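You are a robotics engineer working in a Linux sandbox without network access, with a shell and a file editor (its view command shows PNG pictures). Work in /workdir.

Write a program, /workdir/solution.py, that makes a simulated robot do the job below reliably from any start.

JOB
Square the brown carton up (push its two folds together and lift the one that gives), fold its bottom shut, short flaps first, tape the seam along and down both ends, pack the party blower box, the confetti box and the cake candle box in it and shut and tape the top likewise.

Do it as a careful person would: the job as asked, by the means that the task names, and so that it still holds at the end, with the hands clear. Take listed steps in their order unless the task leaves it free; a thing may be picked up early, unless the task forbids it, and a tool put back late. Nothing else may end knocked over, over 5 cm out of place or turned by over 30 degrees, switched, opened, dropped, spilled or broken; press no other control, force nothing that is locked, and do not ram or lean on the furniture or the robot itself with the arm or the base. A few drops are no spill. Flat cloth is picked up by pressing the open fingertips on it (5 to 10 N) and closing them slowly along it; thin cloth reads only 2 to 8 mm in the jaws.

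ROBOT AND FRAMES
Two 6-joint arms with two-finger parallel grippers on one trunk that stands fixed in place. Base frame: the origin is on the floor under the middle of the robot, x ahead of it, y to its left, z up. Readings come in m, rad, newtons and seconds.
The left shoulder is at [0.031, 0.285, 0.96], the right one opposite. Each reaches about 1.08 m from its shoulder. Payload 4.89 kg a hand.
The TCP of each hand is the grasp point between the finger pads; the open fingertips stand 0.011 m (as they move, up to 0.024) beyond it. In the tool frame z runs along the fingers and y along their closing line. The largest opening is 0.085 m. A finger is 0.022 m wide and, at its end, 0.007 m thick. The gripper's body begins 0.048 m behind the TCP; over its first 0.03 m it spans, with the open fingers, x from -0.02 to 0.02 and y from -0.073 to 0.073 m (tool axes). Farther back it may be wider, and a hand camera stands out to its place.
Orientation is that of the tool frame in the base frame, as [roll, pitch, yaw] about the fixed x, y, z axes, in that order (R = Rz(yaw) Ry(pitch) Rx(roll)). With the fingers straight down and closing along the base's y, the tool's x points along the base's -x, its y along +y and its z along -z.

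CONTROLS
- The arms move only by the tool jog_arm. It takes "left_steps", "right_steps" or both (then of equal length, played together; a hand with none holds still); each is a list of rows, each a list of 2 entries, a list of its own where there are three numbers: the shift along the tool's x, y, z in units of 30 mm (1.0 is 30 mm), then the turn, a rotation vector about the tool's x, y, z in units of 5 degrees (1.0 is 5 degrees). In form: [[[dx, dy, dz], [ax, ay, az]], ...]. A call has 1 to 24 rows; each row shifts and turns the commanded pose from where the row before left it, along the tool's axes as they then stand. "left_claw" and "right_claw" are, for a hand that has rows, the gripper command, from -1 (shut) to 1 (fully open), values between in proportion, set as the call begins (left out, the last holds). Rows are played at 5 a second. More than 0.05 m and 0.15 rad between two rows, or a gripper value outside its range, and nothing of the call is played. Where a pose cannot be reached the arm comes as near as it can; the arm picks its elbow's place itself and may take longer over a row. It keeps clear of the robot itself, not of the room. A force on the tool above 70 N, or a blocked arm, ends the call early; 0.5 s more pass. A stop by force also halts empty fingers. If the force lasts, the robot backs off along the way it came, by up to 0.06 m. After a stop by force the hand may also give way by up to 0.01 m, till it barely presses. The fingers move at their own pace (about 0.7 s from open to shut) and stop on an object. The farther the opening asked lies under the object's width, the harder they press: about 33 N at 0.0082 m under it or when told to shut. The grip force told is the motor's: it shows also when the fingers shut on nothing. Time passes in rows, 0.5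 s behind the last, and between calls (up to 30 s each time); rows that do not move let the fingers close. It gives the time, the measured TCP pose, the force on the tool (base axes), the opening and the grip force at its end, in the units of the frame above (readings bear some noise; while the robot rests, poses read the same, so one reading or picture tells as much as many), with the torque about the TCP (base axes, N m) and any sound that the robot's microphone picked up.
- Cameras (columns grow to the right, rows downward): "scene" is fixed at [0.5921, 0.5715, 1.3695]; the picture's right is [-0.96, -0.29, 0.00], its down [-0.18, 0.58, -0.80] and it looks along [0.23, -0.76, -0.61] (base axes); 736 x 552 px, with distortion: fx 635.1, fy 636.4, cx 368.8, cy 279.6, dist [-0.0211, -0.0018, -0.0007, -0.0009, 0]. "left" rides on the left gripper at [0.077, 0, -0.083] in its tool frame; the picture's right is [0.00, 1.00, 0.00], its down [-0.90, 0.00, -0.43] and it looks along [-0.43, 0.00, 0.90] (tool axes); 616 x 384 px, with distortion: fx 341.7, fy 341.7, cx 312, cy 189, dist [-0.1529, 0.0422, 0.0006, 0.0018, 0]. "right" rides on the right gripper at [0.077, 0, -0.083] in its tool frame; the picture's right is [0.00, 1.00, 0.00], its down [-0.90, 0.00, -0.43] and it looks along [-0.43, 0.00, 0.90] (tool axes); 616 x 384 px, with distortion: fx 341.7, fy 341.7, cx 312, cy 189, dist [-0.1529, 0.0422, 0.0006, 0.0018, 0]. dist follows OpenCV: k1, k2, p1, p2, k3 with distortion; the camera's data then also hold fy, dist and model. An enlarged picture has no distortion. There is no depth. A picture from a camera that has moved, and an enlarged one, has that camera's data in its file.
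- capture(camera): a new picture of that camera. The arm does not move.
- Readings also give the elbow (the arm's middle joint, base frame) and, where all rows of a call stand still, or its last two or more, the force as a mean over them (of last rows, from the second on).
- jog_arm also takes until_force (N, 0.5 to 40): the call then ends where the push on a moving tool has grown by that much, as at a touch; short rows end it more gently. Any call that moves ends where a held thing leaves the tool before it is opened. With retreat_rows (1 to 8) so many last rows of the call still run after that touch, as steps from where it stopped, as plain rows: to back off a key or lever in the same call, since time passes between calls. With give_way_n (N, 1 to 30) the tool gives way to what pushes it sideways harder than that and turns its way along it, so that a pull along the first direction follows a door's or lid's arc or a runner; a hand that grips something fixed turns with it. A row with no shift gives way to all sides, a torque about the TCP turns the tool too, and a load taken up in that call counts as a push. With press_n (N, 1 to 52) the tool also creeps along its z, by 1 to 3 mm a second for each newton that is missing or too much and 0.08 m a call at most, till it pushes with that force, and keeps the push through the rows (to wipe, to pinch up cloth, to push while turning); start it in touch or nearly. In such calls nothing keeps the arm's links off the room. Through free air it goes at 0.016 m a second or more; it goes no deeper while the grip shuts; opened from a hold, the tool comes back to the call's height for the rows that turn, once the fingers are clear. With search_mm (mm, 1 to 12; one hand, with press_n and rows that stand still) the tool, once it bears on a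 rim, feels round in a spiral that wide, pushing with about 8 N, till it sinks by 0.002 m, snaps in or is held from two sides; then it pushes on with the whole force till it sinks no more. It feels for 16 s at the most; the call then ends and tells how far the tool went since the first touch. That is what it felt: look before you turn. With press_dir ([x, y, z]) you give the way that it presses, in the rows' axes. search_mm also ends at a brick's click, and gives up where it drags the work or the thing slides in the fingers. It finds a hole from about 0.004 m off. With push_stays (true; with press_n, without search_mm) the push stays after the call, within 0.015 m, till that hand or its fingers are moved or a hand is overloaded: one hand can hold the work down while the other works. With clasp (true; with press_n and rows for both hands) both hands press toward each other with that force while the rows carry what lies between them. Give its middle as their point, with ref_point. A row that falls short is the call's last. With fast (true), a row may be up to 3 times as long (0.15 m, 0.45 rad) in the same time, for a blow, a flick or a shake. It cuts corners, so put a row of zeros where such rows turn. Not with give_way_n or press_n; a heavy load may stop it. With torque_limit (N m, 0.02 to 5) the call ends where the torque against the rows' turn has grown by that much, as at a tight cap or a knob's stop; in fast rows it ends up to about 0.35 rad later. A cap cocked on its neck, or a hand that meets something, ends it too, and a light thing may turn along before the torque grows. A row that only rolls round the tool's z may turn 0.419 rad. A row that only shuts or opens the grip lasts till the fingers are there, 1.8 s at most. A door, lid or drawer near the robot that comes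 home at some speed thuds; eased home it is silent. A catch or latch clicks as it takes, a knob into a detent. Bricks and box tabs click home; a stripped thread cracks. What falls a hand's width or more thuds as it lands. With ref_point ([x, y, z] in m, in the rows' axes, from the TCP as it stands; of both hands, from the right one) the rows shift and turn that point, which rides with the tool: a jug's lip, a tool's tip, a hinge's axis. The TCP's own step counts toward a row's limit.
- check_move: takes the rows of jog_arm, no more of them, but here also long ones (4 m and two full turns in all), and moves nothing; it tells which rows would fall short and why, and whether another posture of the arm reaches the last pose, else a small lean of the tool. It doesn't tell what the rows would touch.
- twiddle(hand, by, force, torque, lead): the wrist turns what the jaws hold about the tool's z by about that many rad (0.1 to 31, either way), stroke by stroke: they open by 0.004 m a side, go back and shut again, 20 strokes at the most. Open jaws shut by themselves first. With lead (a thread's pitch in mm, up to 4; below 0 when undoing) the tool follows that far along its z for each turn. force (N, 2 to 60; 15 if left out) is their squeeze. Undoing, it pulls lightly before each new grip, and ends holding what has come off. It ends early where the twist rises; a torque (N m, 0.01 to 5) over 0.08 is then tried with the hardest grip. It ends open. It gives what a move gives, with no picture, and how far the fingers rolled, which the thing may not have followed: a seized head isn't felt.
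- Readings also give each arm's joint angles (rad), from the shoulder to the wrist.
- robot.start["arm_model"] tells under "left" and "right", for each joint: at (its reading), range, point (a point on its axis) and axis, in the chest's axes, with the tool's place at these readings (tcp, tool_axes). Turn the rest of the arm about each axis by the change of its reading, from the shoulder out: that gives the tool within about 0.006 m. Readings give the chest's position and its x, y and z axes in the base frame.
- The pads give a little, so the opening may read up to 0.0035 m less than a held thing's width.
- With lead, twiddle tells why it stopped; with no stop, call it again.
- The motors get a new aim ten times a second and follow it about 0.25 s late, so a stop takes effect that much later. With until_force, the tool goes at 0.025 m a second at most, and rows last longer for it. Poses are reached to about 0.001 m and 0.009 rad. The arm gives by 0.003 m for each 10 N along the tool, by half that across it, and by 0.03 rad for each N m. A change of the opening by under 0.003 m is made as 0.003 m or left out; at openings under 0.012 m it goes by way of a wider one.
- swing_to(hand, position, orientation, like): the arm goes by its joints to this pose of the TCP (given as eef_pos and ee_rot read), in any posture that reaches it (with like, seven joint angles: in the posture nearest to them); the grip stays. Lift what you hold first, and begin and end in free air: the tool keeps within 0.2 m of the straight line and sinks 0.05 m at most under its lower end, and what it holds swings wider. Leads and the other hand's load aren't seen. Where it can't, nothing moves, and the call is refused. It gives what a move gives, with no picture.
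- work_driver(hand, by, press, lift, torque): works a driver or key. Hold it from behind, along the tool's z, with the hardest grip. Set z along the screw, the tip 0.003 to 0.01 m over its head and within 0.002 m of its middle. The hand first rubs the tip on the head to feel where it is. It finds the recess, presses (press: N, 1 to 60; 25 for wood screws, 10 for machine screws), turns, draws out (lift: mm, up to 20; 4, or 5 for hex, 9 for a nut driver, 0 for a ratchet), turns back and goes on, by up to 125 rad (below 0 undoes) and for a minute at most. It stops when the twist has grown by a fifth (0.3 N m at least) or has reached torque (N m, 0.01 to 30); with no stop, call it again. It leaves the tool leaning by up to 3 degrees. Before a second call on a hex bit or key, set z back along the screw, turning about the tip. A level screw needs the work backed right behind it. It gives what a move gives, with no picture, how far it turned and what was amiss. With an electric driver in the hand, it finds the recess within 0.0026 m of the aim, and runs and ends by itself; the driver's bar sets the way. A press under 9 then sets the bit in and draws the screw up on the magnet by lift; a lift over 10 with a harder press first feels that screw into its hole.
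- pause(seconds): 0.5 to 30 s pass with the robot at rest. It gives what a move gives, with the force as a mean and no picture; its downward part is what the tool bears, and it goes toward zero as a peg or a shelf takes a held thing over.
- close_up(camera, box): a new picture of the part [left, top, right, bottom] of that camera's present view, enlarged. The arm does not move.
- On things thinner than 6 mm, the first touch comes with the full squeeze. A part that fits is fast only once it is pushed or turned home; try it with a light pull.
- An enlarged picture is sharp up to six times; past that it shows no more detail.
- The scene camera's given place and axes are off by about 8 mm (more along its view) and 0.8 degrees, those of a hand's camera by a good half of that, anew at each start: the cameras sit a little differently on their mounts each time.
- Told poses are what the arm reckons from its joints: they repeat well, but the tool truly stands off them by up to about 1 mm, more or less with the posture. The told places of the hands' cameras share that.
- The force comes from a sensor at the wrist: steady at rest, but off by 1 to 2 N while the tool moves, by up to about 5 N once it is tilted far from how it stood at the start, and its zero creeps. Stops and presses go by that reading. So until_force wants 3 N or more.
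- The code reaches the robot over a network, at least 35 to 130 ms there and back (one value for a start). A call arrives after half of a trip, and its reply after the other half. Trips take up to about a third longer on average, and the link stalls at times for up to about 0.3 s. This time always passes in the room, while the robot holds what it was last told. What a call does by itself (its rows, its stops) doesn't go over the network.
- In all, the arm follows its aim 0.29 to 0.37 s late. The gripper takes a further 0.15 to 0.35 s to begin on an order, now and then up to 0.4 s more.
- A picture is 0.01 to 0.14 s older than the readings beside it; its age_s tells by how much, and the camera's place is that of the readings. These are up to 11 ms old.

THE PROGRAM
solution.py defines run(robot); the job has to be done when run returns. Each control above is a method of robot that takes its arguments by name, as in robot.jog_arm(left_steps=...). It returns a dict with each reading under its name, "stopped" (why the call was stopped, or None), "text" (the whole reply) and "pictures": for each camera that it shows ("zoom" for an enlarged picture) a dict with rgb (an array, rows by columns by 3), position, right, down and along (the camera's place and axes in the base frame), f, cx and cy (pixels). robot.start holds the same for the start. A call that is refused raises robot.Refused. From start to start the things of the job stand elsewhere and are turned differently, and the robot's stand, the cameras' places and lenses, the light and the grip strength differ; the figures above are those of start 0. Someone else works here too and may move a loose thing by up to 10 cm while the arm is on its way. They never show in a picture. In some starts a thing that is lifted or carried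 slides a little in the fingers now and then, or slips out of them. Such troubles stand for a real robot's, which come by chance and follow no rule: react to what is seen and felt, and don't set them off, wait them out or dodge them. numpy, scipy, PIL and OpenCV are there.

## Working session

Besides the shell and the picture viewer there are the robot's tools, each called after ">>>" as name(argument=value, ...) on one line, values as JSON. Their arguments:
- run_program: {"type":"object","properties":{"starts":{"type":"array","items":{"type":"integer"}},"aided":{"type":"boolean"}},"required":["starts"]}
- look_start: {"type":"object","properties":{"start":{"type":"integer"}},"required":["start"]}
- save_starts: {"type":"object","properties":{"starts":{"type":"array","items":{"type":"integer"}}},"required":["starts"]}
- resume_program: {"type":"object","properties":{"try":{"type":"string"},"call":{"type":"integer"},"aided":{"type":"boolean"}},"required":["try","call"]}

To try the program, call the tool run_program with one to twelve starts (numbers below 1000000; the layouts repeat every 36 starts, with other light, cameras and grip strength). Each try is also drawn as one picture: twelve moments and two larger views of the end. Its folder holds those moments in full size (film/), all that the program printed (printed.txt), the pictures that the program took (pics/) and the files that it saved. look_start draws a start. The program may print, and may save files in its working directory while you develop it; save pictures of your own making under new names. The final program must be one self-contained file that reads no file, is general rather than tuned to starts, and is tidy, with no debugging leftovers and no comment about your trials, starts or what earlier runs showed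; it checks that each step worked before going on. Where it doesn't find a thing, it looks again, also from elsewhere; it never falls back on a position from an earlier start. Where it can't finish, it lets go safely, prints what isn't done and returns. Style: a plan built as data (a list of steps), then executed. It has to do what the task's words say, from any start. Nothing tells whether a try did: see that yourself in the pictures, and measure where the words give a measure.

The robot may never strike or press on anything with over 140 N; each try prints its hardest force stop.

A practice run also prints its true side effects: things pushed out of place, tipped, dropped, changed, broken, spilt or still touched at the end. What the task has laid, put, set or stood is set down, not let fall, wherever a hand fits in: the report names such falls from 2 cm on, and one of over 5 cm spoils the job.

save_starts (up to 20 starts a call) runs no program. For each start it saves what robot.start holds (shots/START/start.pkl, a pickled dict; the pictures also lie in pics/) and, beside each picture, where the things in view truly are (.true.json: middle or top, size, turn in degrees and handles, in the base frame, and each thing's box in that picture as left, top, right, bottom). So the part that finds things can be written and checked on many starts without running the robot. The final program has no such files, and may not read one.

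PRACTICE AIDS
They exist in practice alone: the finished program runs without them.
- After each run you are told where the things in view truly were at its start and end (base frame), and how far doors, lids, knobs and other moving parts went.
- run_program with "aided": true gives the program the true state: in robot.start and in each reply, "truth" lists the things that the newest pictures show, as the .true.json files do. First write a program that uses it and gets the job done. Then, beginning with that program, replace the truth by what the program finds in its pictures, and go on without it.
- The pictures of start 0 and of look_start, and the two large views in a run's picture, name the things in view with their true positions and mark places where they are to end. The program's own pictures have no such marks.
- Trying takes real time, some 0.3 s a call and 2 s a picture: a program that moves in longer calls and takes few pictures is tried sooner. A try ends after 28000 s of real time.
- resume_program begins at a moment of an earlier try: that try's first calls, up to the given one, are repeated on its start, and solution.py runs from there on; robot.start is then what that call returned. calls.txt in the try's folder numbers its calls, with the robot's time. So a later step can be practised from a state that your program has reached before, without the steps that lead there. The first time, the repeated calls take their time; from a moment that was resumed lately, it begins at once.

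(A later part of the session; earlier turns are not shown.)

```bash
cd /workdir; sed -n 1,400p src/f_steps.py
```

```text
# ---------------------------------------------------------------- getting at things

def room_for_hand(grip, blocks, opening=0.08):
    """The least gap between these blocks and a hand that comes down to this grip."""
    hand = gripper_balls(opening)
    points = apply(grip, hand[:, :3]) + np.arange(0, 0.16, 0.025)[:, None, None] * UP
    return min((distance_to(block, points) - hand[:, 3]).min() for block in blocks)


def lift_at(world, pose):
    """How high the hand goes from a thing there: in the carton or close by it, over the flaps."""
    return 0.205 - world.floor_under(pose) if distance_to(world.carton.block, pose[:3, 3]) < 0.02 else 0.1


def reach_to_spare(hand, grip, height):
    """A margin, much like a gap, that is above 0 where the arm gets down to this grip without being stretched out."""
    way = [shift(z=height) @ grip, grip]
    return 0.1 * (min(joints_for(hand, pose)[2] for pose in way) - 0.3) if reaches(hand, way) else 0.0


def free_pulls(world, name, blocks, fences=()):
    """The shifts that keep a thing's blocks on the table and off the carton's walls, the boxes and these fences."""
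    fences = world.carton.plates()[::3] + world.boxes_besides(name) + list(fences)

    def gap(pull):
        moved = [Block(shift(*pull) @ block.pose, block.half) for block in blocks]
        return min(0.005, *(world.inside_table(footprint(block)) for block in moved), *(gap_between(*pair) for pair in product(moved, fences)))
    pulls = [far * np.array([cos(way), sin(way), 0]) for way, far in product(range(0, 360, 20), (0.02, 0.04, 0.065, 0.09))]
    least = gap(np.zeros(3)) - 0.001
    return [pull for pull in pulls if all(gap(share * pull) >= least for share in (0.3, 0.6, 1))]


def rake(job, name, top, pulls, newtons):
    """Draws a thing along with a fingertip on that point of its top, by the first of these pulls that a hand can make."""
    arms, height, around = job.arms, lift_at(job.world, pose_of(top)), job.world.around(name) + job.world.furniture
    for pull, lean, way, hand in product(pulls, (20, 0, 40), range(0, 360, 30), HANDS):
        away = np.array([cos(way), sin(way), 0])
        touch = aim(top, away * sin(lean) - UP * cos(lean), -away, fingertip(0) + 0.004)
        if all(reach_to_spare(hand, pose, height) > 0.01 and room_for_hand(pose, around, 0.0) > 0.003 for pose in (touch, shift(*pull) @ touch)):
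            break
    else:
        raise Trouble(f"no hand gets at the {name}")
    arms.retire(other_than(hand))
    arms.travel(hand, shift(z=height) @ touch, grip=0)
    arms.follow(**{hand: shift(z=height - 0.05) @ touch})
    arms.approach(6, **{hand: shift(z=0.012) @ touch})
    arms.push(newtons, 0.04, **{hand: -UP})
    arms.nudge(step=0.008, **{hand: pull})
    arms.nudge(**{hand: height * UP})
    job.survey()


# ---------------------------------------------------------------- opening the carton

WORK_HEADING = 50.0
OPENED, STOOD_CORNER = 25.0, 53.0
PINCH_DEPTH = 0.012
TIP_HEADING, TIP_LEAN, TIP_PITCH = 30.0, 30.0, 50.0


def sides(poses):
    """Turns a list of {hand: pose} into {hand: list of poses}."""
    return {hand: [pair[hand] for pair in poses] for hand in poses[0]}


def best_place(job, carton, places, room):
    """Of (x, y, heading, cost), the cheapest place that leaves this room beside the other things."""
    def cost(place):
        block = carton.at(flat_pose(*place[:3])).block
        gaps = [min(gap_between(block, thing) for thing in things) for things in (job.world.left_things(), job.world.right_things())]
        return place[3] + sum(200 * max(0.0, want - gap) ** 2 / want for want, gap in zip(room, gaps))
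    return flat_pose(*min(places, key=cost)[:3])


def fold_pose(frame, way, y, z=0.0, lean=0.0):
    """The open fingers against the lying carton's left (way 1) or right (way -1) fold."""
    return frame @ aim((0, y, z + 0.003 + 0.011 * sin(lean)), (0, -way * sin(lean), -cos(lean)), (0, way, 0), fingertip(0.05))


def flat_place(job):
    """Where the flat carton leaves room for a hand at each fold, in reach of both."""
    world, fold, places = job.world, (LONG + SHORT) / 2 + 0.023, []
    for x, y, heading in product(np.arange(0.755, 0.84, 0.025), np.arange(-0.38, -0.09, 0.01), (0, -10, 10)):
        frame = flat_pose(x, y, heading)
        left = [joints_for("left", fold_pose(frame, 1, fold - advance, 0, lean)) for advance, lean in ((0.055, 0), (0.11, 20))]
        if x > world.edge + 0.1 and all(angles is not None and angles[2] > 0.4 for angles in left):
            room = min(room_for_hand(fold_pose(frame, way, way * fold), world.left_things() + world.right_things()) for way in (1, -1))
            places.append((x, y, heading, abs(y + 0.25) + 2 * abs(x - 0.78) + 0.005 * abs(heading) + 20 * max(0.0, 0.02 - room)))
    return best_place(job, world.carton, places, (0.03, 0.03))


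def lay_ready(job):
    """Slides the flat carton to where both hands can get at its folds."""
    arms, world = job.arms, job.world
    for _ in range(5):
        carton, goal = world.carton, flat_place(job)
        far, angle = apart(carton.frame, goal)
        if carton.corner > OPENED or (far < 0.015 and angle < 4):
            return

        def tips(frame, height):
            return {"left": aim(apply(frame, (-0.07, 0.14, height)), (0.3, -0.3, -1), (-1, 0, 0), fingertip(0) + 0.004),
                    "right": aim(apply(frame, (-0.02, -0.14, height)), (0, 0, -1), (-1, 0, 0), fingertip(0))}
        for hand, pose in tips(carton.frame, 0.07).items():
            arms.travel(hand, pose, grip=0)
        arms.follow(**tips(carton.frame, 0.02))
        arms.push(11, 0.03, left=-UP, right=-UP)
        sunk = {hand: arms.aimed[hand][2, 3] - pose[2, 3] for hand, pose in tips(carton.frame, 0).items()}
        way = [tips(blend(carton.frame, goal, share), 0) for share in np.linspace(0, 1, 7)[1:]]
        arms.follow(step=0.012, rest=1, **{hand: [shift(z=sunk[hand]) @ pose for pose in poses] for hand, poses in sides(way).items()})
        arms.nudge(left=0.07 * UP, right=0.07 * UP)
        job.see_carton(carton.at(goal))
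    raise Trouble("the flat carton does not come to lie ready")


def square_up(job):
    """Pushes the two folds together and lifts the one that gives till the walls stand square."""
    arms, carton = job.arms, job.world.carton
    if carton.corner > OPENED:
        return
    frame, across = carton.frame, carton.frame[:3, 1]
    fold = LONG / 2 + carton.skew + 0.011
    for hand, way in zip(HANDS, (1, -1)):
        arms.travel(hand, fold_pose(frame, way, way * (fold + 0.012), 0.1), grip=0.05)
    arms.approach(left=fold_pose(frame, 1, fold + 0.012), right=fold_pose(frame, -1, -fold - 0.012))
    arms.push(7, 0.03, left=-across, right=across)
    left, right = (apply(inverse(frame), arms.pose(hand)[:3, 3])[1] for hand in HANDS)

    def folds(corner, squeeze):
        closed = SHORT * (1 - cos(corner))
        advance = min(closed, 0.08)
        return {"left": fold_pose(frame, 1, left - advance - squeeze, 0, np.clip((corner - 35) / 2, 0, 20)),
                "right": fold_pose(frame, -1, right + closed - advance + squeeze, SHORT * (sin(corner) - sin(carton.corner)))}
    arms.follow(step=0.008, **folds(carton.corner, 0.0145))
    rise = [(4, 0.0145), (7, 0.01), (11, 0.0065), (18, 0.0035), (30, 0.001)] + [(corner, 0) for corner in range(40, 91, 10)]
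    arms.follow(step=0.008, swing=3.5, **sides([folds(*stage) for stage in rise if stage[0] > carton.corner]))
    back = [folds(corner, 0)["right"] for corner in range(80, 39, -10)]
    arms.follow(step=0.015, right=back + [shift(*-0.025 * across) @ back[-1], shift(*-0.035 * across + 0.08 * UP) @ back[-1]])
    arms.nudge(left=0.02 * across + 0.01 * UP)
    arms.nudge(left=0.05 * across + 0.16 * UP)
    floor = left - 0.011 - 0.08 - LONG / 2
    job.see_carton(carton.at(frame @ shift(y=floor - SHORT / 2 * cos(42)), corner=42.0))
    if job.world.carton.corner <= OPENED:
        raise Trouble("the carton has not opened")


def pinch_pose(carton, lean=0.0, back=0.0):
    """The hand on the middle of the back wall's flap, leaning outward."""
    point = (carton.half_depth, -carton.skew, WALL / 2 + FLAP - PINCH_DEPTH + back)
    return carton.body @ aim(point, (-sin(lean), 0, -cos(lean)), (0, -1, 0))


def pinch(job, pose, free):
    """Takes the flap with the right hand, coming from a free pose."""
    arms = job.arms
    arms.travel("right", free, grip=0.055)
    arms.approach(right=pose)
    arms.take("right", 0, 0.0015, 0.014, "the flap")
    job.world.held.add("carton")


def let_go_of_flap(job):
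    job.arms.release("right", 0.05)
    job.arms.follow(right=job.arms.aimed["right"] @ shift(z=-0.07))
    job.world.held.discard("carton")


def work_place(job):
    """Where the standing carton is in reach of both hands, clear of the other things and of a hand that takes a box."""
    world = job.world
    standing = replace(world.carton, corner=90.0, lying=False, flaps=(0.0,) * 4)
    x, places = max(0.7, world.edge + 0.1), []
    for y in np.arange(-0.32, -0.17, 0.01):
        spread = standing.at(flat_pose(x, y, WORK_HEADING), flaps=(-36.0, 0.0, -36.0, 0.0)).plates()
        rooms = [max(room_for_hand(grip, spread) for grip in box_grips(name, box)[:2]) for name, box in world.boxes.items()]
        places.append((x, y, WORK_HEADING, abs(y + 0.2) + 5 * standing.sealed * max(0.0, 0.025 - min(rooms))))
    return best_place(job, standing, places, (0.035, 0.03))


def stand_up(job):
    """Takes the carton by its back wall's flap, the roof's as it lies, and stands it at the work place with that flap on top."""
    arms, world, carton = job.arms, job.world, job.world.carton
    goal = carton.at(work_place(job), lying=False, corner=max(carton.corner, STOOD_CORNER))

    def stands_there():
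        far, angle = apart(world.carton.frame, goal.frame)
        return not world.carton.lying and far < 0.035 and angle < 12
    if stands_there():
        return
    lean = (16 if carton.sealed else 22) * carton.lying
    start = shift(z=0.004 * carton.lying) @ pinch_pose(carton, lean)
    pinch(job, start, shift(*0.06 * carton.body[:3, 2]) @ start)
    world.other_states = [goal]
    hand, half = inverse(carton.block.pose) @ pinch_pose(carton), carton.block.half

    def hanging(frame, pitch):
        """The hand's pose where the carton, tipped up by that much, hangs just clear of the things on the table."""
        return frame @ shift(z=half[0] * cos(pitch) + half[2] * sin(pitch) + 0.03) @ turn(y=pitch - 90) @ hand
    midway, first = blend(carton.frame, replace(goal, heading=carton.heading).frame, 0.7), lean if carton.lying else 90
    way = [hanging(blend(carton.frame, midway, share), first + (90 - first) * share) for share in np.linspace(0, 1, 9)]
    arms.follow(step=0.02, swing=4.5, right=way + [shift(z=0.03) @ pinch_pose(goal)], rest=2)
    arms.follow(step=0.003, until=4, right=shift(z=-0.003) @ pinch_pose(goal))
    let_go_of_flap(job)
    job.see_carton(goal, carton)
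    if not stands_there():
        raise Trouble("the carton does not stand at the work place")


def fork_pose(carton, back=0.0):
    """The left hand's open fingers astride the corner between the front wall and the left wall."""
    half = carton.corner / 2
    inward = np.array([sin(half), -cos(half), 0])
    depth = (0.015 * cos(half) - CARD / 2) / sin(half) - back
    point = np.array([-carton.half_depth, LONG / 2 + carton.skew, 0.02]) + depth * inward
    return carton.body @ aim(point, inward * sin(58) - UP * cos(58), -inward, fingertip(0.03) - 0.007)


def true_up(job):
    """Shears the standing carton past square so that it springs back to square."""
    arms, farthest = job.arms, 130.0
    for _ in range(4):
        carton = job.world.carton
        if carton.corner > 85:
            return
        pinch(job, pinch_pose(carton), pinch_pose(carton, back=0.07))
        arms.travel("left", fork_pose(carton, 0.07), grip=0.03)
        arms.approach(left=fork_pose(carton, 0.008))

        def stages(start, end):
            return sides([{"left": fork_pose(replace(carton, corner=corner)), "right": pinch_pose(replace(carton, corner=corner), back=0.002)}
                          for corner in np.linspace(start, end, 12)])
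        arms.follow(step=0.012, rest=2, **stages(carton.corner, farthest))
        arms.follow(step=0.015, **stages(farthest, 90))
        arms.follow(left=fork_pose(replace(carton, corner=90.0), 0.08))
        let_go_of_flap(job)
        job.see_carton(replace(carton, corner=90.0))
        farthest = min(150.0, farthest + 1.3 * (90 - job.world.carton.corner))
    raise Trouble("the carton does not stay square")


# ---------------------------------------------------------------- folding the flaps

def flap_pose(carton, wall, fold, radius, lean, sway=0.0, face=1):
    """The shut fingertips on the outer (face 1) or inner (face -1) side of a flap that is folded so far."""
    out = np.array([(-1, 0, 0), (0, 1, 0), (1, 0, 0), (0, -1, 0)][wall], float)
    hinge = out * SHORT / 2 + UP * carton.rim if wall in (FRONT, BACK) else out * LONG / 2 + UP * (carton.rim - 0.004)
    normal = face * (out * cos(fold) + UP * sin(fold))
    along = -UP - out * sin(lean) / cos(lean) - np.cross(UP, out) * sin(sway) / cos(sway)
    bulk = 0.002 + np.abs(normal @ aim((0, 0, 0), along, out)[:3, :2]) @ (0.01, 0.006)
    return carton.frame @ aim(hinge + radius * (UP * cos(fold) - out * sin(fold)) + bulk * normal, along, out, fingertip(0))


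def sweep_flaps(job, pair, folds):
    """Brings both hands down to the first fold, takes them through the others and lifts them off."""
    arms = job.arms
    for hand, pose in pair(folds[0]).items():
        arms.travel(hand, pose @ shift(z=-0.045), grip=0)
    arms.approach(**pair(folds[0]))
    for start, end in zip(folds, folds[1:]):
        arms.follow(step=0.015, rest=1, **sides([pair(fold) for fold in np.linspace(start, end, 2 + int(abs(end - start) / 7))]))
    arms.follow(**{hand: arms.aimed[hand] @ shift(z=-0.05) for hand in HANDS})


def spread_long_flaps(job):
    """Bends both long flaps outward, so that the hand and its camera fit in between. Holding the front one keeps the light carton in place."""
    arms = job.arms
    for farthest in ((-66, -70), (-72, -82)):
        carton = job.world.carton

        def pair(front, back):
            held = aim((0, 0, FLAP - PINCH_DEPTH), (0, -sin(12), -cos(12)), (0, 1, 0))
            return {"left": flap_pose(carton, BACK, back, 0.06, 20, 25, face=-1),
                    "right": carton.frame @ shift(-SHORT / 2, 0, carton.rim) @ turn(y=front) @ held}
        front, back = carton.flaps[FRONT], carton.flaps[BACK]
        first = pair(front, back + 22)
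        pinch(job, first["right"], first["right"] @ shift(z=-0.06))
        arms.travel("left", first["left"] @ shift(z=-0.045), grip=0)
        arms.approach(left=first["left"])
        for start, end in (((front, back - 5), farthest), (farthest, (-32, -32))):
            arms.follow(step=0.015, swing=5, rest=1, **sides([pair(*folds) for folds in np.linspace(start, end, 9)]))
        arms.follow(left=arms.aimed["left"] @ shift(z=-0.06))
        let_go_of_flap(job)
        job.see_carton(replace(carton, flaps=(-33.0, carton.flaps[LEFT], -33.0, carton.flaps[RIGHT])))
        if max(job.world.carton.flaps[FRONT], job.world.carton.flaps[BACK]) < -20:
            return
    raise Trouble("the long flaps do not stay spread")


def fold_short_flaps(job):
    """Folds both short flaps well into the carton, so that they spring back to level."""
    for deepest in (165, 172, 172):
        carton = job.world.carton

        def pair(fold):
            return {"left": flap_pose(carton, LEFT, fold, 0.058, np.clip(165 - fold, 5, 25)),
                    "right": flap_pose(carton, RIGHT, fold, 0.058, np.interp(fold, (20, 80, 130, 160), (3, 14, 14, 5)))}
        sweep_flaps(job, pair, (min(carton.flaps[LEFT], carton.flaps[RIGHT], 60) - 22, deepest, 70))
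        job.see_carton(replace(carton, flaps=(carton.flaps[FRONT], 92.0, carton.flaps[BACK], 92.0)))
        if min(job.world.carton.flaps[LEFT], job.world.carton.flaps[RIGHT]) > 83:
            return
    raise Trouble("the short flaps do not stay down")


def fold_long_flaps(job):
    """Folds both long flaps down on the short ones; they spring half way back."""
    carton = job.world.carton

    def pair(fold):
        return {"left": flap_pose(carton, BACK, fold, 0.05, 25, 30), "right": flap_pose(carton, FRONT, fold, 0.05, 25)}
    sweep_flaps(job, pair, (min(carton.flaps[FRONT], carton.flaps[BACK]) - 24, 95, 30))
    job.see_carton(replace(carton, flaps=(45.0, carton.flaps[LEFT], 45.0, carton.flaps[RIGHT])))
    if min(job.world.carton.flaps[FRONT], job.world.carton.flaps[BACK]) < 28:
        raise Trouble("the long flaps are not folded")


# ---------------------------------------------------------------- taping

TAPE_DOWN, GUN_LIFT = 0.058, 0.14
HANDLE_WIDTHS, ROLL_WIDTHS = (0.019, 0.028), (0.044, 0.062)


def way_off(grip):
    """Back along the fingers, and then up."""
    return [grip @ shift(z=-0.055), shift(z=0.05) @ grip @ shift(z=-0.055)]


def gets_down_to(job, grip, height):
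    """Whether the right hand can come down to this grip from that height, and away again, clear of the furniture and the things."""
    way = [shift(z=share * height) @ grip for share in (1, 0.5, 0)] + way_off(grip)
    if not reaches("right", way) or room_for_hand(grip, job.world.around("gun")) <= 0:
        return False
    arm = np.vstack([arm_balls("right", joints_for("right", pose), gripper_balls(0.06, fingers=False)) for pose in way])
    return all((distance_to(block, arm[:, :3]) - arm[:, 3]).min() > 0.015 for block in job.world.furniture)


def working_grip(job):
    """The grip to tape with, twisted a little where the arm's reach needs that, or None if the gun does not lie ready for it."""
    gun = job.world.gun
    nominal = gun @ GUN_GRIP
    grips = (shift(*nominal[:3, 3]) @ turn(z=twist) @ pose_of(axes=nominal[:3, :3]) for twist in sorted(range(-14, 15), key=abs))
    return next((grip for grip in grips if gets_down_to(job, grip, GUN_LIFT)), None) if gun[2, 2] > 0.7 else None


def grip_gun(job, grip, in_gun, widths, height):
    """Grips the gun, so that the hand has that pose in the gun's frame. Unless told a place, job.put_down sets it back where it lay."""
    arms, world = job.arms, job.world
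    opening = min(0.085, widths[1] + 0.032)
    arms.travel("right", shift(z=height) @ grip, grip=opening)
    arms.follow(right=shift(z=0.07) @ grip)
    arms.approach(right=grip)
    arms.take("right", 0, *widths, "the tape gun")
    world.held.add("gun")
    arms.load["right"] = moved_balls(inverse(in_gun), GUN_BALLS)

    def put_down(place=grip @ inverse(in_gun)):
        arms.travel("right", shift(z=height) @ place @ in_gun)
        if not arms.follow(step=0.005, until=10, right=shift(z=0.015) @ place @ in_gun):
            arms.follow(step=0.003, until=5, right=shift(z=-0.01) @ place @ in_gun)
        arms.release("right", opening)
        world.held.discard("gun")
        world.gun = place
        arms.follow(step=0.015, right=way_off(arms.aimed["right"]))
    job.put_down = put_down


def take_gun(job):
    world, grip = job.world, working_grip(job)
    if grip is None:
        raise Trouble("the tape gun does not lie ready")
    if world.gun_home is None:
        world.gun_home = grip @ inverse(GUN_GRIP)
    grip_gun(job, grip, GUN_GRIP, HANDLE_WIDTHS, GUN_LIFT)
    job.gauge_gun()
    job.arms.follow(step=0.02, right=shift(z=GUN_LIFT) @ grip)


def righting(gun):
    """Where to grip a fallen gun, how wide it is there, and how to set it down, reckoned from lying on its side.

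    One that lies upside down is stood on its roll. One that stands on its edge is leant over till it settles on its side.
    """
    if gun[2, 2] > 0.7:
        return apply(gun, GUN_HOLD[:3, 3]), HANDLE_WIDTHS, np.eye(4)
    if gun[2, 2] < -0.7:
        stood = shift(0, HUB[1], -GUN_HEIGHT) @ turn(x=-103) @ shift(0, -HUB[1] - ROLL, -HUB[2])
        return apply(gun @ GUN_HOLD, (-0.025, 0, 0)), HANDLE_WIDTHS, stood
    edge, lean = (-ROLLER, 40) if gun[2, 1] > 0 else (HUB[1] + ROLL, -40)
    leant = shift(0, edge, -GUN_HEIGHT) @ turn(x=lean) @ shift(0, -edge, GUN_HEIGHT)
    return apply(gun, (-0.112, HUB[1], 0)) + 0.036 * UP, ROLL_WIDTHS, leant


def rake_gun(job):
    """Draws a gun that no grip gets at away from the carton and toward its place."""
    world = job.world
    hub, home = apply(world.gun, HUB * (1, 1, 0)), apply(world.gun_home, HUB)
    if abs(world.gun[2, 2]) < 0.7:
        raise Trouble("the tape gun is out of reach")
```

```bash
cd /workdir; sed -n 401,744p src/f_steps.py
```

```text
    def cost(pull):
        return np.linalg.norm(hub + pull - home) - 2 * min(0.14, distance_to(world.carton.block, hub + pull))
    rake(job, "tape gun", hub + UP * GUN_HEIGHT, sorted(free_pulls(world, "gun", gun_blocks(world.gun)), key=cost), 12)


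def fetch_gun(job):
    """Brings a fallen gun a stage nearer to lying on its side at its place."""
    world, height, body = job.world, 0.08, gripper_balls(0.06, fingers=False)
    point, widths, stage = righting(world.gun)
    level = flat_pose(*point[:2], heading_of(world.gun), point[2])
    places = [shift(x=-nearer) @ world.gun_home @ shift(*GUN_MIDDLE) @ turn(z=turned) @ shift(*-GUN_MIDDLE)
              for turned, nearer in product(sorted(range(-180, 180, 20), key=abs), (0, 0.07))]
    places = [place for place in places if min(gap_between(block, world.carton.block) for block in gun_blocks(place)) > 0.02] or places[:1]

    def free(grip):
        return reaches("right", [shift(z=-0.01) @ grip]) and gets_down_to(job, grip, height)
    for sway, place, tilt, spin in product((0, 12, -12, 24, -24, 36, -36), places, (15, 30, 0, -15, -30, 45, -45), (0, 180)):
        hand = turn(y=-tilt) @ turn(x=180) @ turn(z=spin)
        grip, in_gun = level @ turn(x=sway) @ hand, inverse(world.gun) @ level @ hand
        if gap_of_balls(moved_balls(in_gun, body), GUN_BALLS) > -0.005 and free(grip) and free(place @ stage @ in_gun):
            grip_gun(job, grip, in_gun, widths, height)
            job.arms.follow(step=0.02, right=shift(z=height) @ grip)
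            job.put_down(place @ stage)
            job.survey()
            return
    rake_gun(job)


def ready_gun(job):
    """Sees to it that the gun lies ready to be taken."""
    for _ in range(5):
        job.see_gun()
        if working_grip(job) is not None:
            return
        fetch_gun(job)
    raise Trouble("the tape gun does not come to lie ready")


def put_gun_back(job):
    world = job.world
    for _ in range(3):
        if "gun" in world.held:
            job.put_down(world.gun_home)
        ready_gun(job)
        far, angle = apart(world.gun @ shift(*GUN_MIDDLE), world.gun_home @ shift(*GUN_MIDDLE))
        if far < 0.02 and angle < 10:
            world.gun_home = None
            return
        take_gun(job)
    raise Trouble("the tape gun does not come to lie in its place")


def tape_seam(job):
    """Holds the long flaps shut with the left hand and tapes up one end, along the seam and down the other end."""
    if job.world.gun_home is not None:
        ready_gun(job)
    arms, carton = job.arms, job.world.carton
    frame, top, end = carton.frame, carton.rim + CARD / 2, LONG / 2 + CARD / 2
    along, grip = frame[:3, 1], GUN_GRIP

    def astride(height, opening):
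        return frame @ aim((0, 0.07, top + 0.007 + height), (0, -sin(40), -cos(40)), (0, 1, 0), fingertip(opening))

    def beside(height):
        return frame @ aim((0.06, -0.03, top + 0.006 + height), (-0.55, -0.7, -1), (1, 0, 0), fingertip(0))

    def gun(y, z, lean):
        axes = np.column_stack([(0, 0, -1), (0, -1, 0), (-1, 0, 0)])
        return frame @ pose_of((0, y, top + z), axes) @ turn(z=lean) @ grip

    def roller():
        """Where the roller is aimed, along the seam and over the top."""
        return apply(inverse(frame), (arms.aimed["right"] @ inverse(grip))[:3, 3])[1:] - (0, top)

    arms.travel("left", astride(0.11, 0.075), grip=0.075)
    free = {"left": arms.force("left")}
    arms.follow(step=0.012, left=astride(0.03, 0.075))
    arms.follow(step=0.005, grips={"left": 0.05}, left=astride(0.002, 0.05))
    arms.push(22, 0.03, zero=free, left=-UP)
    job.see_carton(replace(carton, flaps=(90.0,) * 4), keep_left=True)
    if apart(frame, job.world.carton.frame)[0] > 0.015:
        raise Trouble("the carton has moved from under the hand")
    frame = job.world.carton.frame
    job.world.other_states = [replace(job.world.carton, flaps=carton.flaps)]
    job.see_gun()
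    take_gun(job)

    arms.travel("right", gun(-end - 0.07, 0.07, 0))
    grip = job.grip_on_gun(7)
    arms.follow(step=0.02, right=[gun(-end - 0.045, -0.02, 0), gun(-end - ROLLER - 0.012, -TAPE_DOWN + 0.006, 0)], rest=1)
    arms.push(8, 0.045, give=0.002, right=along)
    arms.follow(step=0.006, right=gun(roller()[0], -0.009, 0))
    arms.follow(step=0.008, right=[gun(-end - ROLLER - 0.004, -0.009, 0), gun(-end - ROLLER, 0.018, 0)], rest=1)
    grip = job.grip_on_gun(14)
    arms.follow(step=0.008, right=gun(-end + 0.007, 0.018, 0), rest=1)
    arms.push(12, 0.03, right=-UP)
    pressed = roller()[1]
    arms.follow(step=0.008, right=gun(0.02, pressed, 0))

    arms.follow(left=[shift(*0.03 * along + 0.04 * UP) @ arms.aimed["left"], shift(*0.05 * frame[:3, 0]) @ beside(0.06)], grips={"left": 0})
    arms.follow(step=0.015, left=beside(0.006), rest=1)
    arms.push(22, 0.03, left=-UP)

    arms.follow(step=0.008, right=[gun(end - 0.007, pressed, 0), gun(end - 0.007, 0.018, 0)], rest=1)
    grip = job.grip_on_gun(14)
    leaning = [gun(end - 0.007 + 0.025 * share, 0.018, 65 * share) for share in np.linspace(0, 1, 9)]
    arms.follow(step=0.01, right=leaning + [gun(end + ROLLER + 0.008, -0.011, 65)], rest=1)
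    arms.push(8, 0.04, give=0.0007, right=-along)
    wall = roller()[0]
    arms.follow(step=0.006, right=gun(wall, -TAPE_DOWN, 65))
    arms.follow(swing=4, right=gun(wall, -TAPE_DOWN, 30), rest=1)
    arms.follow(step=0.015, right=[gun(end + 0.035, -TAPE_DOWN, 55), gun(end + 0.06, 0.06, 45)])
    arms.nudge(left=0.08 * UP + 0.04 * frame[:3, 0])
    arms.retire("left")


def check_tape(job):
    """Looks that the flaps stay shut and that the tape runs along the seam and down both ends."""
    views = job.see_carton(job.world.carton, *job.world.other_states)
    carton = job.world.carton
    if min(carton.flaps) < 80:
        raise Trouble("the flaps do not stay shut")
    for ends in ((("right", -125, 35), ("left", 90, 35)), (("left", 120, 45), ("right", -100, 45))):
        for hand, azimuth, elevation in ends:
            job.arms.retire(other_than(hand))
            end = apply(carton.frame, (0, np.sign(azimuth) * LONG / 2, carton.rim - 0.03))
            views += job.look(hand, end, carton.heading + azimuth, elevation, 0.29)
        gaps = tape_gaps(views, carton)
        if not gaps:
            return
    raise Trouble("no tape shows on " + ", ".join(gaps))


# ---------------------------------------------------------------- turning over and packing

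# Grips on a box as the hand's lean and its place along the box. Those for packing centre the hand and its camera over it.
PACKING_GRIP = ((0, -0.02), (11, 0.0), (21, 0.014))
ANY_GRIP = PACKING_GRIP + ((-12, -0.004), (-24, -0.008))


def tip_over(job):
    """Clasps the carton by its short walls and lays it down with the open end toward the robot."""
    arms, carton = job.arms, job.world.carton
    if carton.lying:
        return
    opening, along = 0.05, carton.frame[:3, 1]
    lying = carton.at(flat_pose(max(carton.x, 0.74), carton.y, TIP_HEADING), corner=180 - carton.corner, flaps=(0.0,) * 4, lying=True, sealed=True)

    def fingers(way, lean, pitch, back, tip):
        wall = shift(y=way * (LONG / 2 + CARD / 2)) @ turn(z=carton.corner - 89)
        pointing = (cos(lean) * sin(pitch), -way * sin(lean), -cos(lean) * cos(pitch))
        return wall @ aim((0, way * (0.011 * cos(lean) + back), 0), pointing, (0, way, 0), tip)

    def clasp(share, back=0.0, height=0.0):
        """The left hand's two fingertips turn the carton; the right hand's shut ones are its pivot."""
        level = blend(carton.frame, lying.frame, share) @ shift(z=carton.middle + (lying.middle - carton.middle) * share + height)
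        return {"left": level @ turn(y=90 * share) @ fingers(1, TIP_LEAN, TIP_PITCH, back, fingertip(opening) - 0.004),
                "right": level @ turn(y=30 * share) @ fingers(-1, 22, 30, back, fingertip(0) - 0.004)}
    for hand, width in zip(HANDS, (opening, 0)):
        arms.travel(hand, clasp(0, 0.03, 0.07)[hand], grip=width)
    arms.approach(**sides([clasp(0, 0.03), clasp(0, 0.008)]))
    arms.push(9, 0.03, left=-along, right=along)
    squeeze = np.mean([(arms.aimed[hand] - clasp(0)[hand])[:3, 3] @ along * way for hand, way in zip(HANDS, (1, -1))])
    job.world.held.add("carton")
    job.world.other_states = [lying]
    way = [clasp(share, squeeze, 0.025 + 0.04 * sin(180 * share)) for share in np.linspace(0, 1, 13)]
    arms.follow(step=0.012, swing=4, **sides(way))
    arms.follow(step=0.006, rest=1, **clasp(1, squeeze))
    arms.follow(step=0.01, **clasp(1, 0.02))
    arms.follow(**clasp(1, 0.035, 0.09))
    job.world.held.discard("carton")
    job.see_carton(lying, carton)
    if not job.world.carton.lying:
        raise Trouble("the carton has not tipped over")


def box_grips(name, pose, styles=ANY_GRIP):
    """The ways to take a box across its width."""
    box, length, width, height = as_it_lies(name, pose)
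    return [box @ aim((end * ahead * (length > height), 0, height / 2 - 0.016), (end * sin(lean), 0, -cos(lean)), (end, 0, 0), fingertip(width))
            for (lean, ahead), end in product(styles, (1, -1))]


def best_grip(world, hand, name, box, styles=ANY_GRIP):
    """The grip on a box lying there with the most room and reach to spare, and that margin."""
    around, height, best = world.around(name), lift_at(world, box), (None, 0.0)
    for rank, grip in enumerate(box_grips(name, box, styles)):
        margin = min(reach_to_spare(hand, grip, height), 0.012 - 0.0003 * rank)
        if margin > best[1] and not any(np.all(np.less(apart(grip, failed), (0.01, 8))) for failed in world.failed_grips):
            best = max(best, (grip, min(margin, room_for_hand(grip, around) - 0.003)), key=lambda found: found[1])
    return best


def pick_box(job, hand, name, grip):
    """Takes the box with about that grip and lifts it. Returns its pose in the tool frame."""
    arms, world = job.arms, job.world
    height = lift_at(world, world.boxes[name])
    arms.travel(hand, shift(z=height) @ grip, grip=0.08)
    job.see_box(hand, name)
    box = world.boxes[name]
    grip = min(box_grips(name, box), key=lambda other: apart(grip, other)[1])
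    _, length, width, _ = as_it_lies(name, box)
    world.failed_grips.append(grip)
    arms.follow(step=0.02, grips={hand: min(0.08, width + 0.035)}, **{hand: shift(z=height - 0.05) @ grip})
    arms.approach(6, **{hand: grip})
    arms.take(hand, width - 0.004, width - 0.0033, width + 0.004, "the " + name)
    world.failed_grips.clear()
    world.held.add(name)
    world.handled.add(name)
    in_hand = inverse(grip) @ box
    arms.load[hand] = balls(apply(in_hand, (0.025 - length / 2, 0, 0.005)), apply(in_hand, (length / 2 - 0.025, 0, 0.005)), 0.027, 3)
    job.put_down = lambda: set_box_down(job, hand, name, in_hand, box)
    arms.follow(step=0.02, **{hand: shift(z=height) @ grip})
    return in_hand


def drawn_out(grip, name, place):
    """Where the open hand goes first: from under a box that is set on an edge it draws back along the fingers."""
    return grip @ shift(z=-0.03 * (as_it_lies(name, place)[0][2, 2] < cos(LEAST_TILT)))


def set_box_down(job, hand, name, in_hand, place, most_slide=np.inf):
    arms, height = job.arms, lift_at(job.world, place)
    arms.travel(hand, shift(z=height) @ place @ inverse(in_hand))
    slide = box_slide(job.view(hand), name, arms.pose(hand), in_hand)
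    if abs(slide) > most_slide:
        raise Trouble(f"the {name} sits askew in the fingers")
    grip = place @ shift(-slide * (abs(slide) > 0.004)) @ inverse(in_hand)
    job.world.boxes[name] = place
    arms.follow(**{hand: shift(z=height) @ grip})
    arms.approach(8, **{hand: shift(z=0.02) @ grip})
    arms.follow(step=0.003, until=4, **{hand: shift(z=-0.005) @ grip})
    arms.release(hand, arms.opening(hand) + 0.017)
    job.world.held.discard(name)
    arms.follow(step=0.015, **{hand: [drawn_out(arms.aimed[hand], name, place), shift(z=height) @ drawn_out(grip, name, place)]})


def relay_place(world, hand, name, in_hand):
    """A free place on the table or the board where this hand can set the box and the right hand can take it.

    A box that was not lying flat is set on an edge, from where it settles flat.
    """
    half, board, others = np.array(BOXES[name]) / 2, Block(world.board, np.array(BOARD) / 2), world.boxes_besides(name)
    around, rolled = world.around(name), blend(FLAT, rest_of(world.boxes[name]), 0.5)
    rolled = shift(z=np.abs(rolled[2, :3]) @ half - half[2]) @ rolled

    def margins(box, on_board):
        """What that place has to spare, the quickest to reckon first."""
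        yield 0.2 * world.inside_table(footprint(box))
        for other in others + [board] * (not on_board):
            yield gap_between(box, other) - 0.01
        grip, height = box.pose @ rolled @ inverse(in_hand), lift_at(world, box.pose)
        yield reach_to_spare(hand, grip, height)
        yield reach_to_spare(hand, drawn_out(grip, name, box.pose @ rolled), height)
        yield room_for_hand(grip, around) - 0.003
        yield best_grip(world, "right", name, box.pose, PACKING_GRIP)[1]
    most, best = 0.0, None
    for spacing, angle in ((0.025, 30), (0.012, 15)):
        for x, y, heading in product(np.arange(world.edge + 0.25, world.edge, -spacing), np.arange(-0.125, 0.25, spacing), range(0, 360, angle)):
            box = Block(flat_pose(x, y, heading, TABLE + half[2]), half)
            on_board = np.all(np.abs(apply(inverse(world.board), corners_of(box)))[:, :2] < board.half[:2])
            box = Block(shift(z=BOARD[2] * on_board) @ box.pose, half)
            if all(margin > most for margin in margins(box, on_board)):
                most, best = min(margins(box, on_board)), box.pose @ rolled
        if best is not None:
            return best
    raise Trouble(f"there is no place to set the {name} down")


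def rake_box(job, name):
    """Draws a box toward where it can be taken, without leaving the board or the table that it lies on."""
    world, box = job.world, job.world.boxes[name]
    if world.in_carton(box):
        raise Trouble(f"the {name} lies in the carton where no hand can take it")
    frame, _, _, height = as_it_lies(name, box)
    floor, board = world.floor_under(box), Block(world.board, np.array(BOARD) / 2)

    def worth(pull):
        end = shift(*pull) @ box
        way_left = np.linalg.norm(end[:2, 3] - (world.edge + 0.13, 0.1))
        return max(best_grip(world, hand, name, end)[1] for hand in HANDS) - 0.02 * (way_left + np.linalg.norm(pull))
    pulls = [pull for pull in free_pulls(world, name, [box_block(name, box)], [board] * int(floor == 0))
             if world.floor_under(shift(*pull + 0.012 * unit(pull)) @ box) == floor]
    rake(job, name, apply(frame, UP * height / 2), sorted(pulls, key=worth, reverse=True), 4)


def lies_packed(world, name):
    """Whether the box lies flat on the stack in the middle of the carton, where the short flaps swing clear of it."""
    box = inverse(world.carton.frame) @ world.boxes[name]
    on_stack = box[2, 2] > cos(LEAST_TILT) and abs(box[2, 3] - BOXES[name][2] / 2 - world.stack) < 0.005
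    return on_stack and abs(box[0, 3]) < 0.022 and abs(box[1, 3]) + abs(box[1, 0]) * BOXES[name][0] / 2 < 0.012


def bring_nearer(job, name):
    """Sets a box on the stack in the carton or, where the right hand cannot take it as it lies, lays it ready for that."""
    world = job.world
    flat = rest_of(world.boxes[name]) is FLAT
    ways = [("right", PACKING_GRIP)] * flat + [("left", ANY_GRIP), ("right", ANY_GRIP)]
    for hand, styles in ways:
        grip, _ = best_grip(world, hand, name, world.boxes[name], styles)
        if grip is not None:
            break
    else:
        return rake_box(job, name)
    job.arms.retire(other_than(hand))
    in_hand = pick_box(job, hand, name, grip)
    if styles == PACKING_GRIP:
        place = world.carton.frame @ shift(z=world.stack + BOXES[name][2] / 2) @ turn(z=180 * (in_hand[0, 0] > 0))
        set_box_down(job, hand, name, in_hand, place, most_slide=0.012)
        job.see_box(hand, name)
    else:
        set_box_down(job, hand, name, in_hand, relay_place(world, hand, name, in_hand))
        if not flat:
            job.survey()


def pack(job, name):
    world = job.world
    for _ in range(9):
        if lies_packed(world, name):
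            job.see_carton(world.carton)
            world.packed.append(name)
            world.handled.discard(name)
            del world.boxes[name]
            return
        bring_nearer(job, name)
    raise Trouble(f"the {name} does not come to lie in the carton")


def let_go(job):
    """Sets down what the hands still hold and takes them away."""
    arms, world = job.arms, job.world
    arms.forget_aims()
    if "carton" in world.held and arms.holding:
        arms.follow(step=0.003, until=4, right=shift(z=-0.04) @ arms.aimed["right"])
        arms.release("right", 0.05)
    if not arms.holding:
        world.held.clear()
    for hand in HANDS:
        arms.back_off(hand)
    for hand in list(arms.holding):
        arms.retire(other_than(hand))
        job.put_down()
    arms.retire(*HANDS)
```

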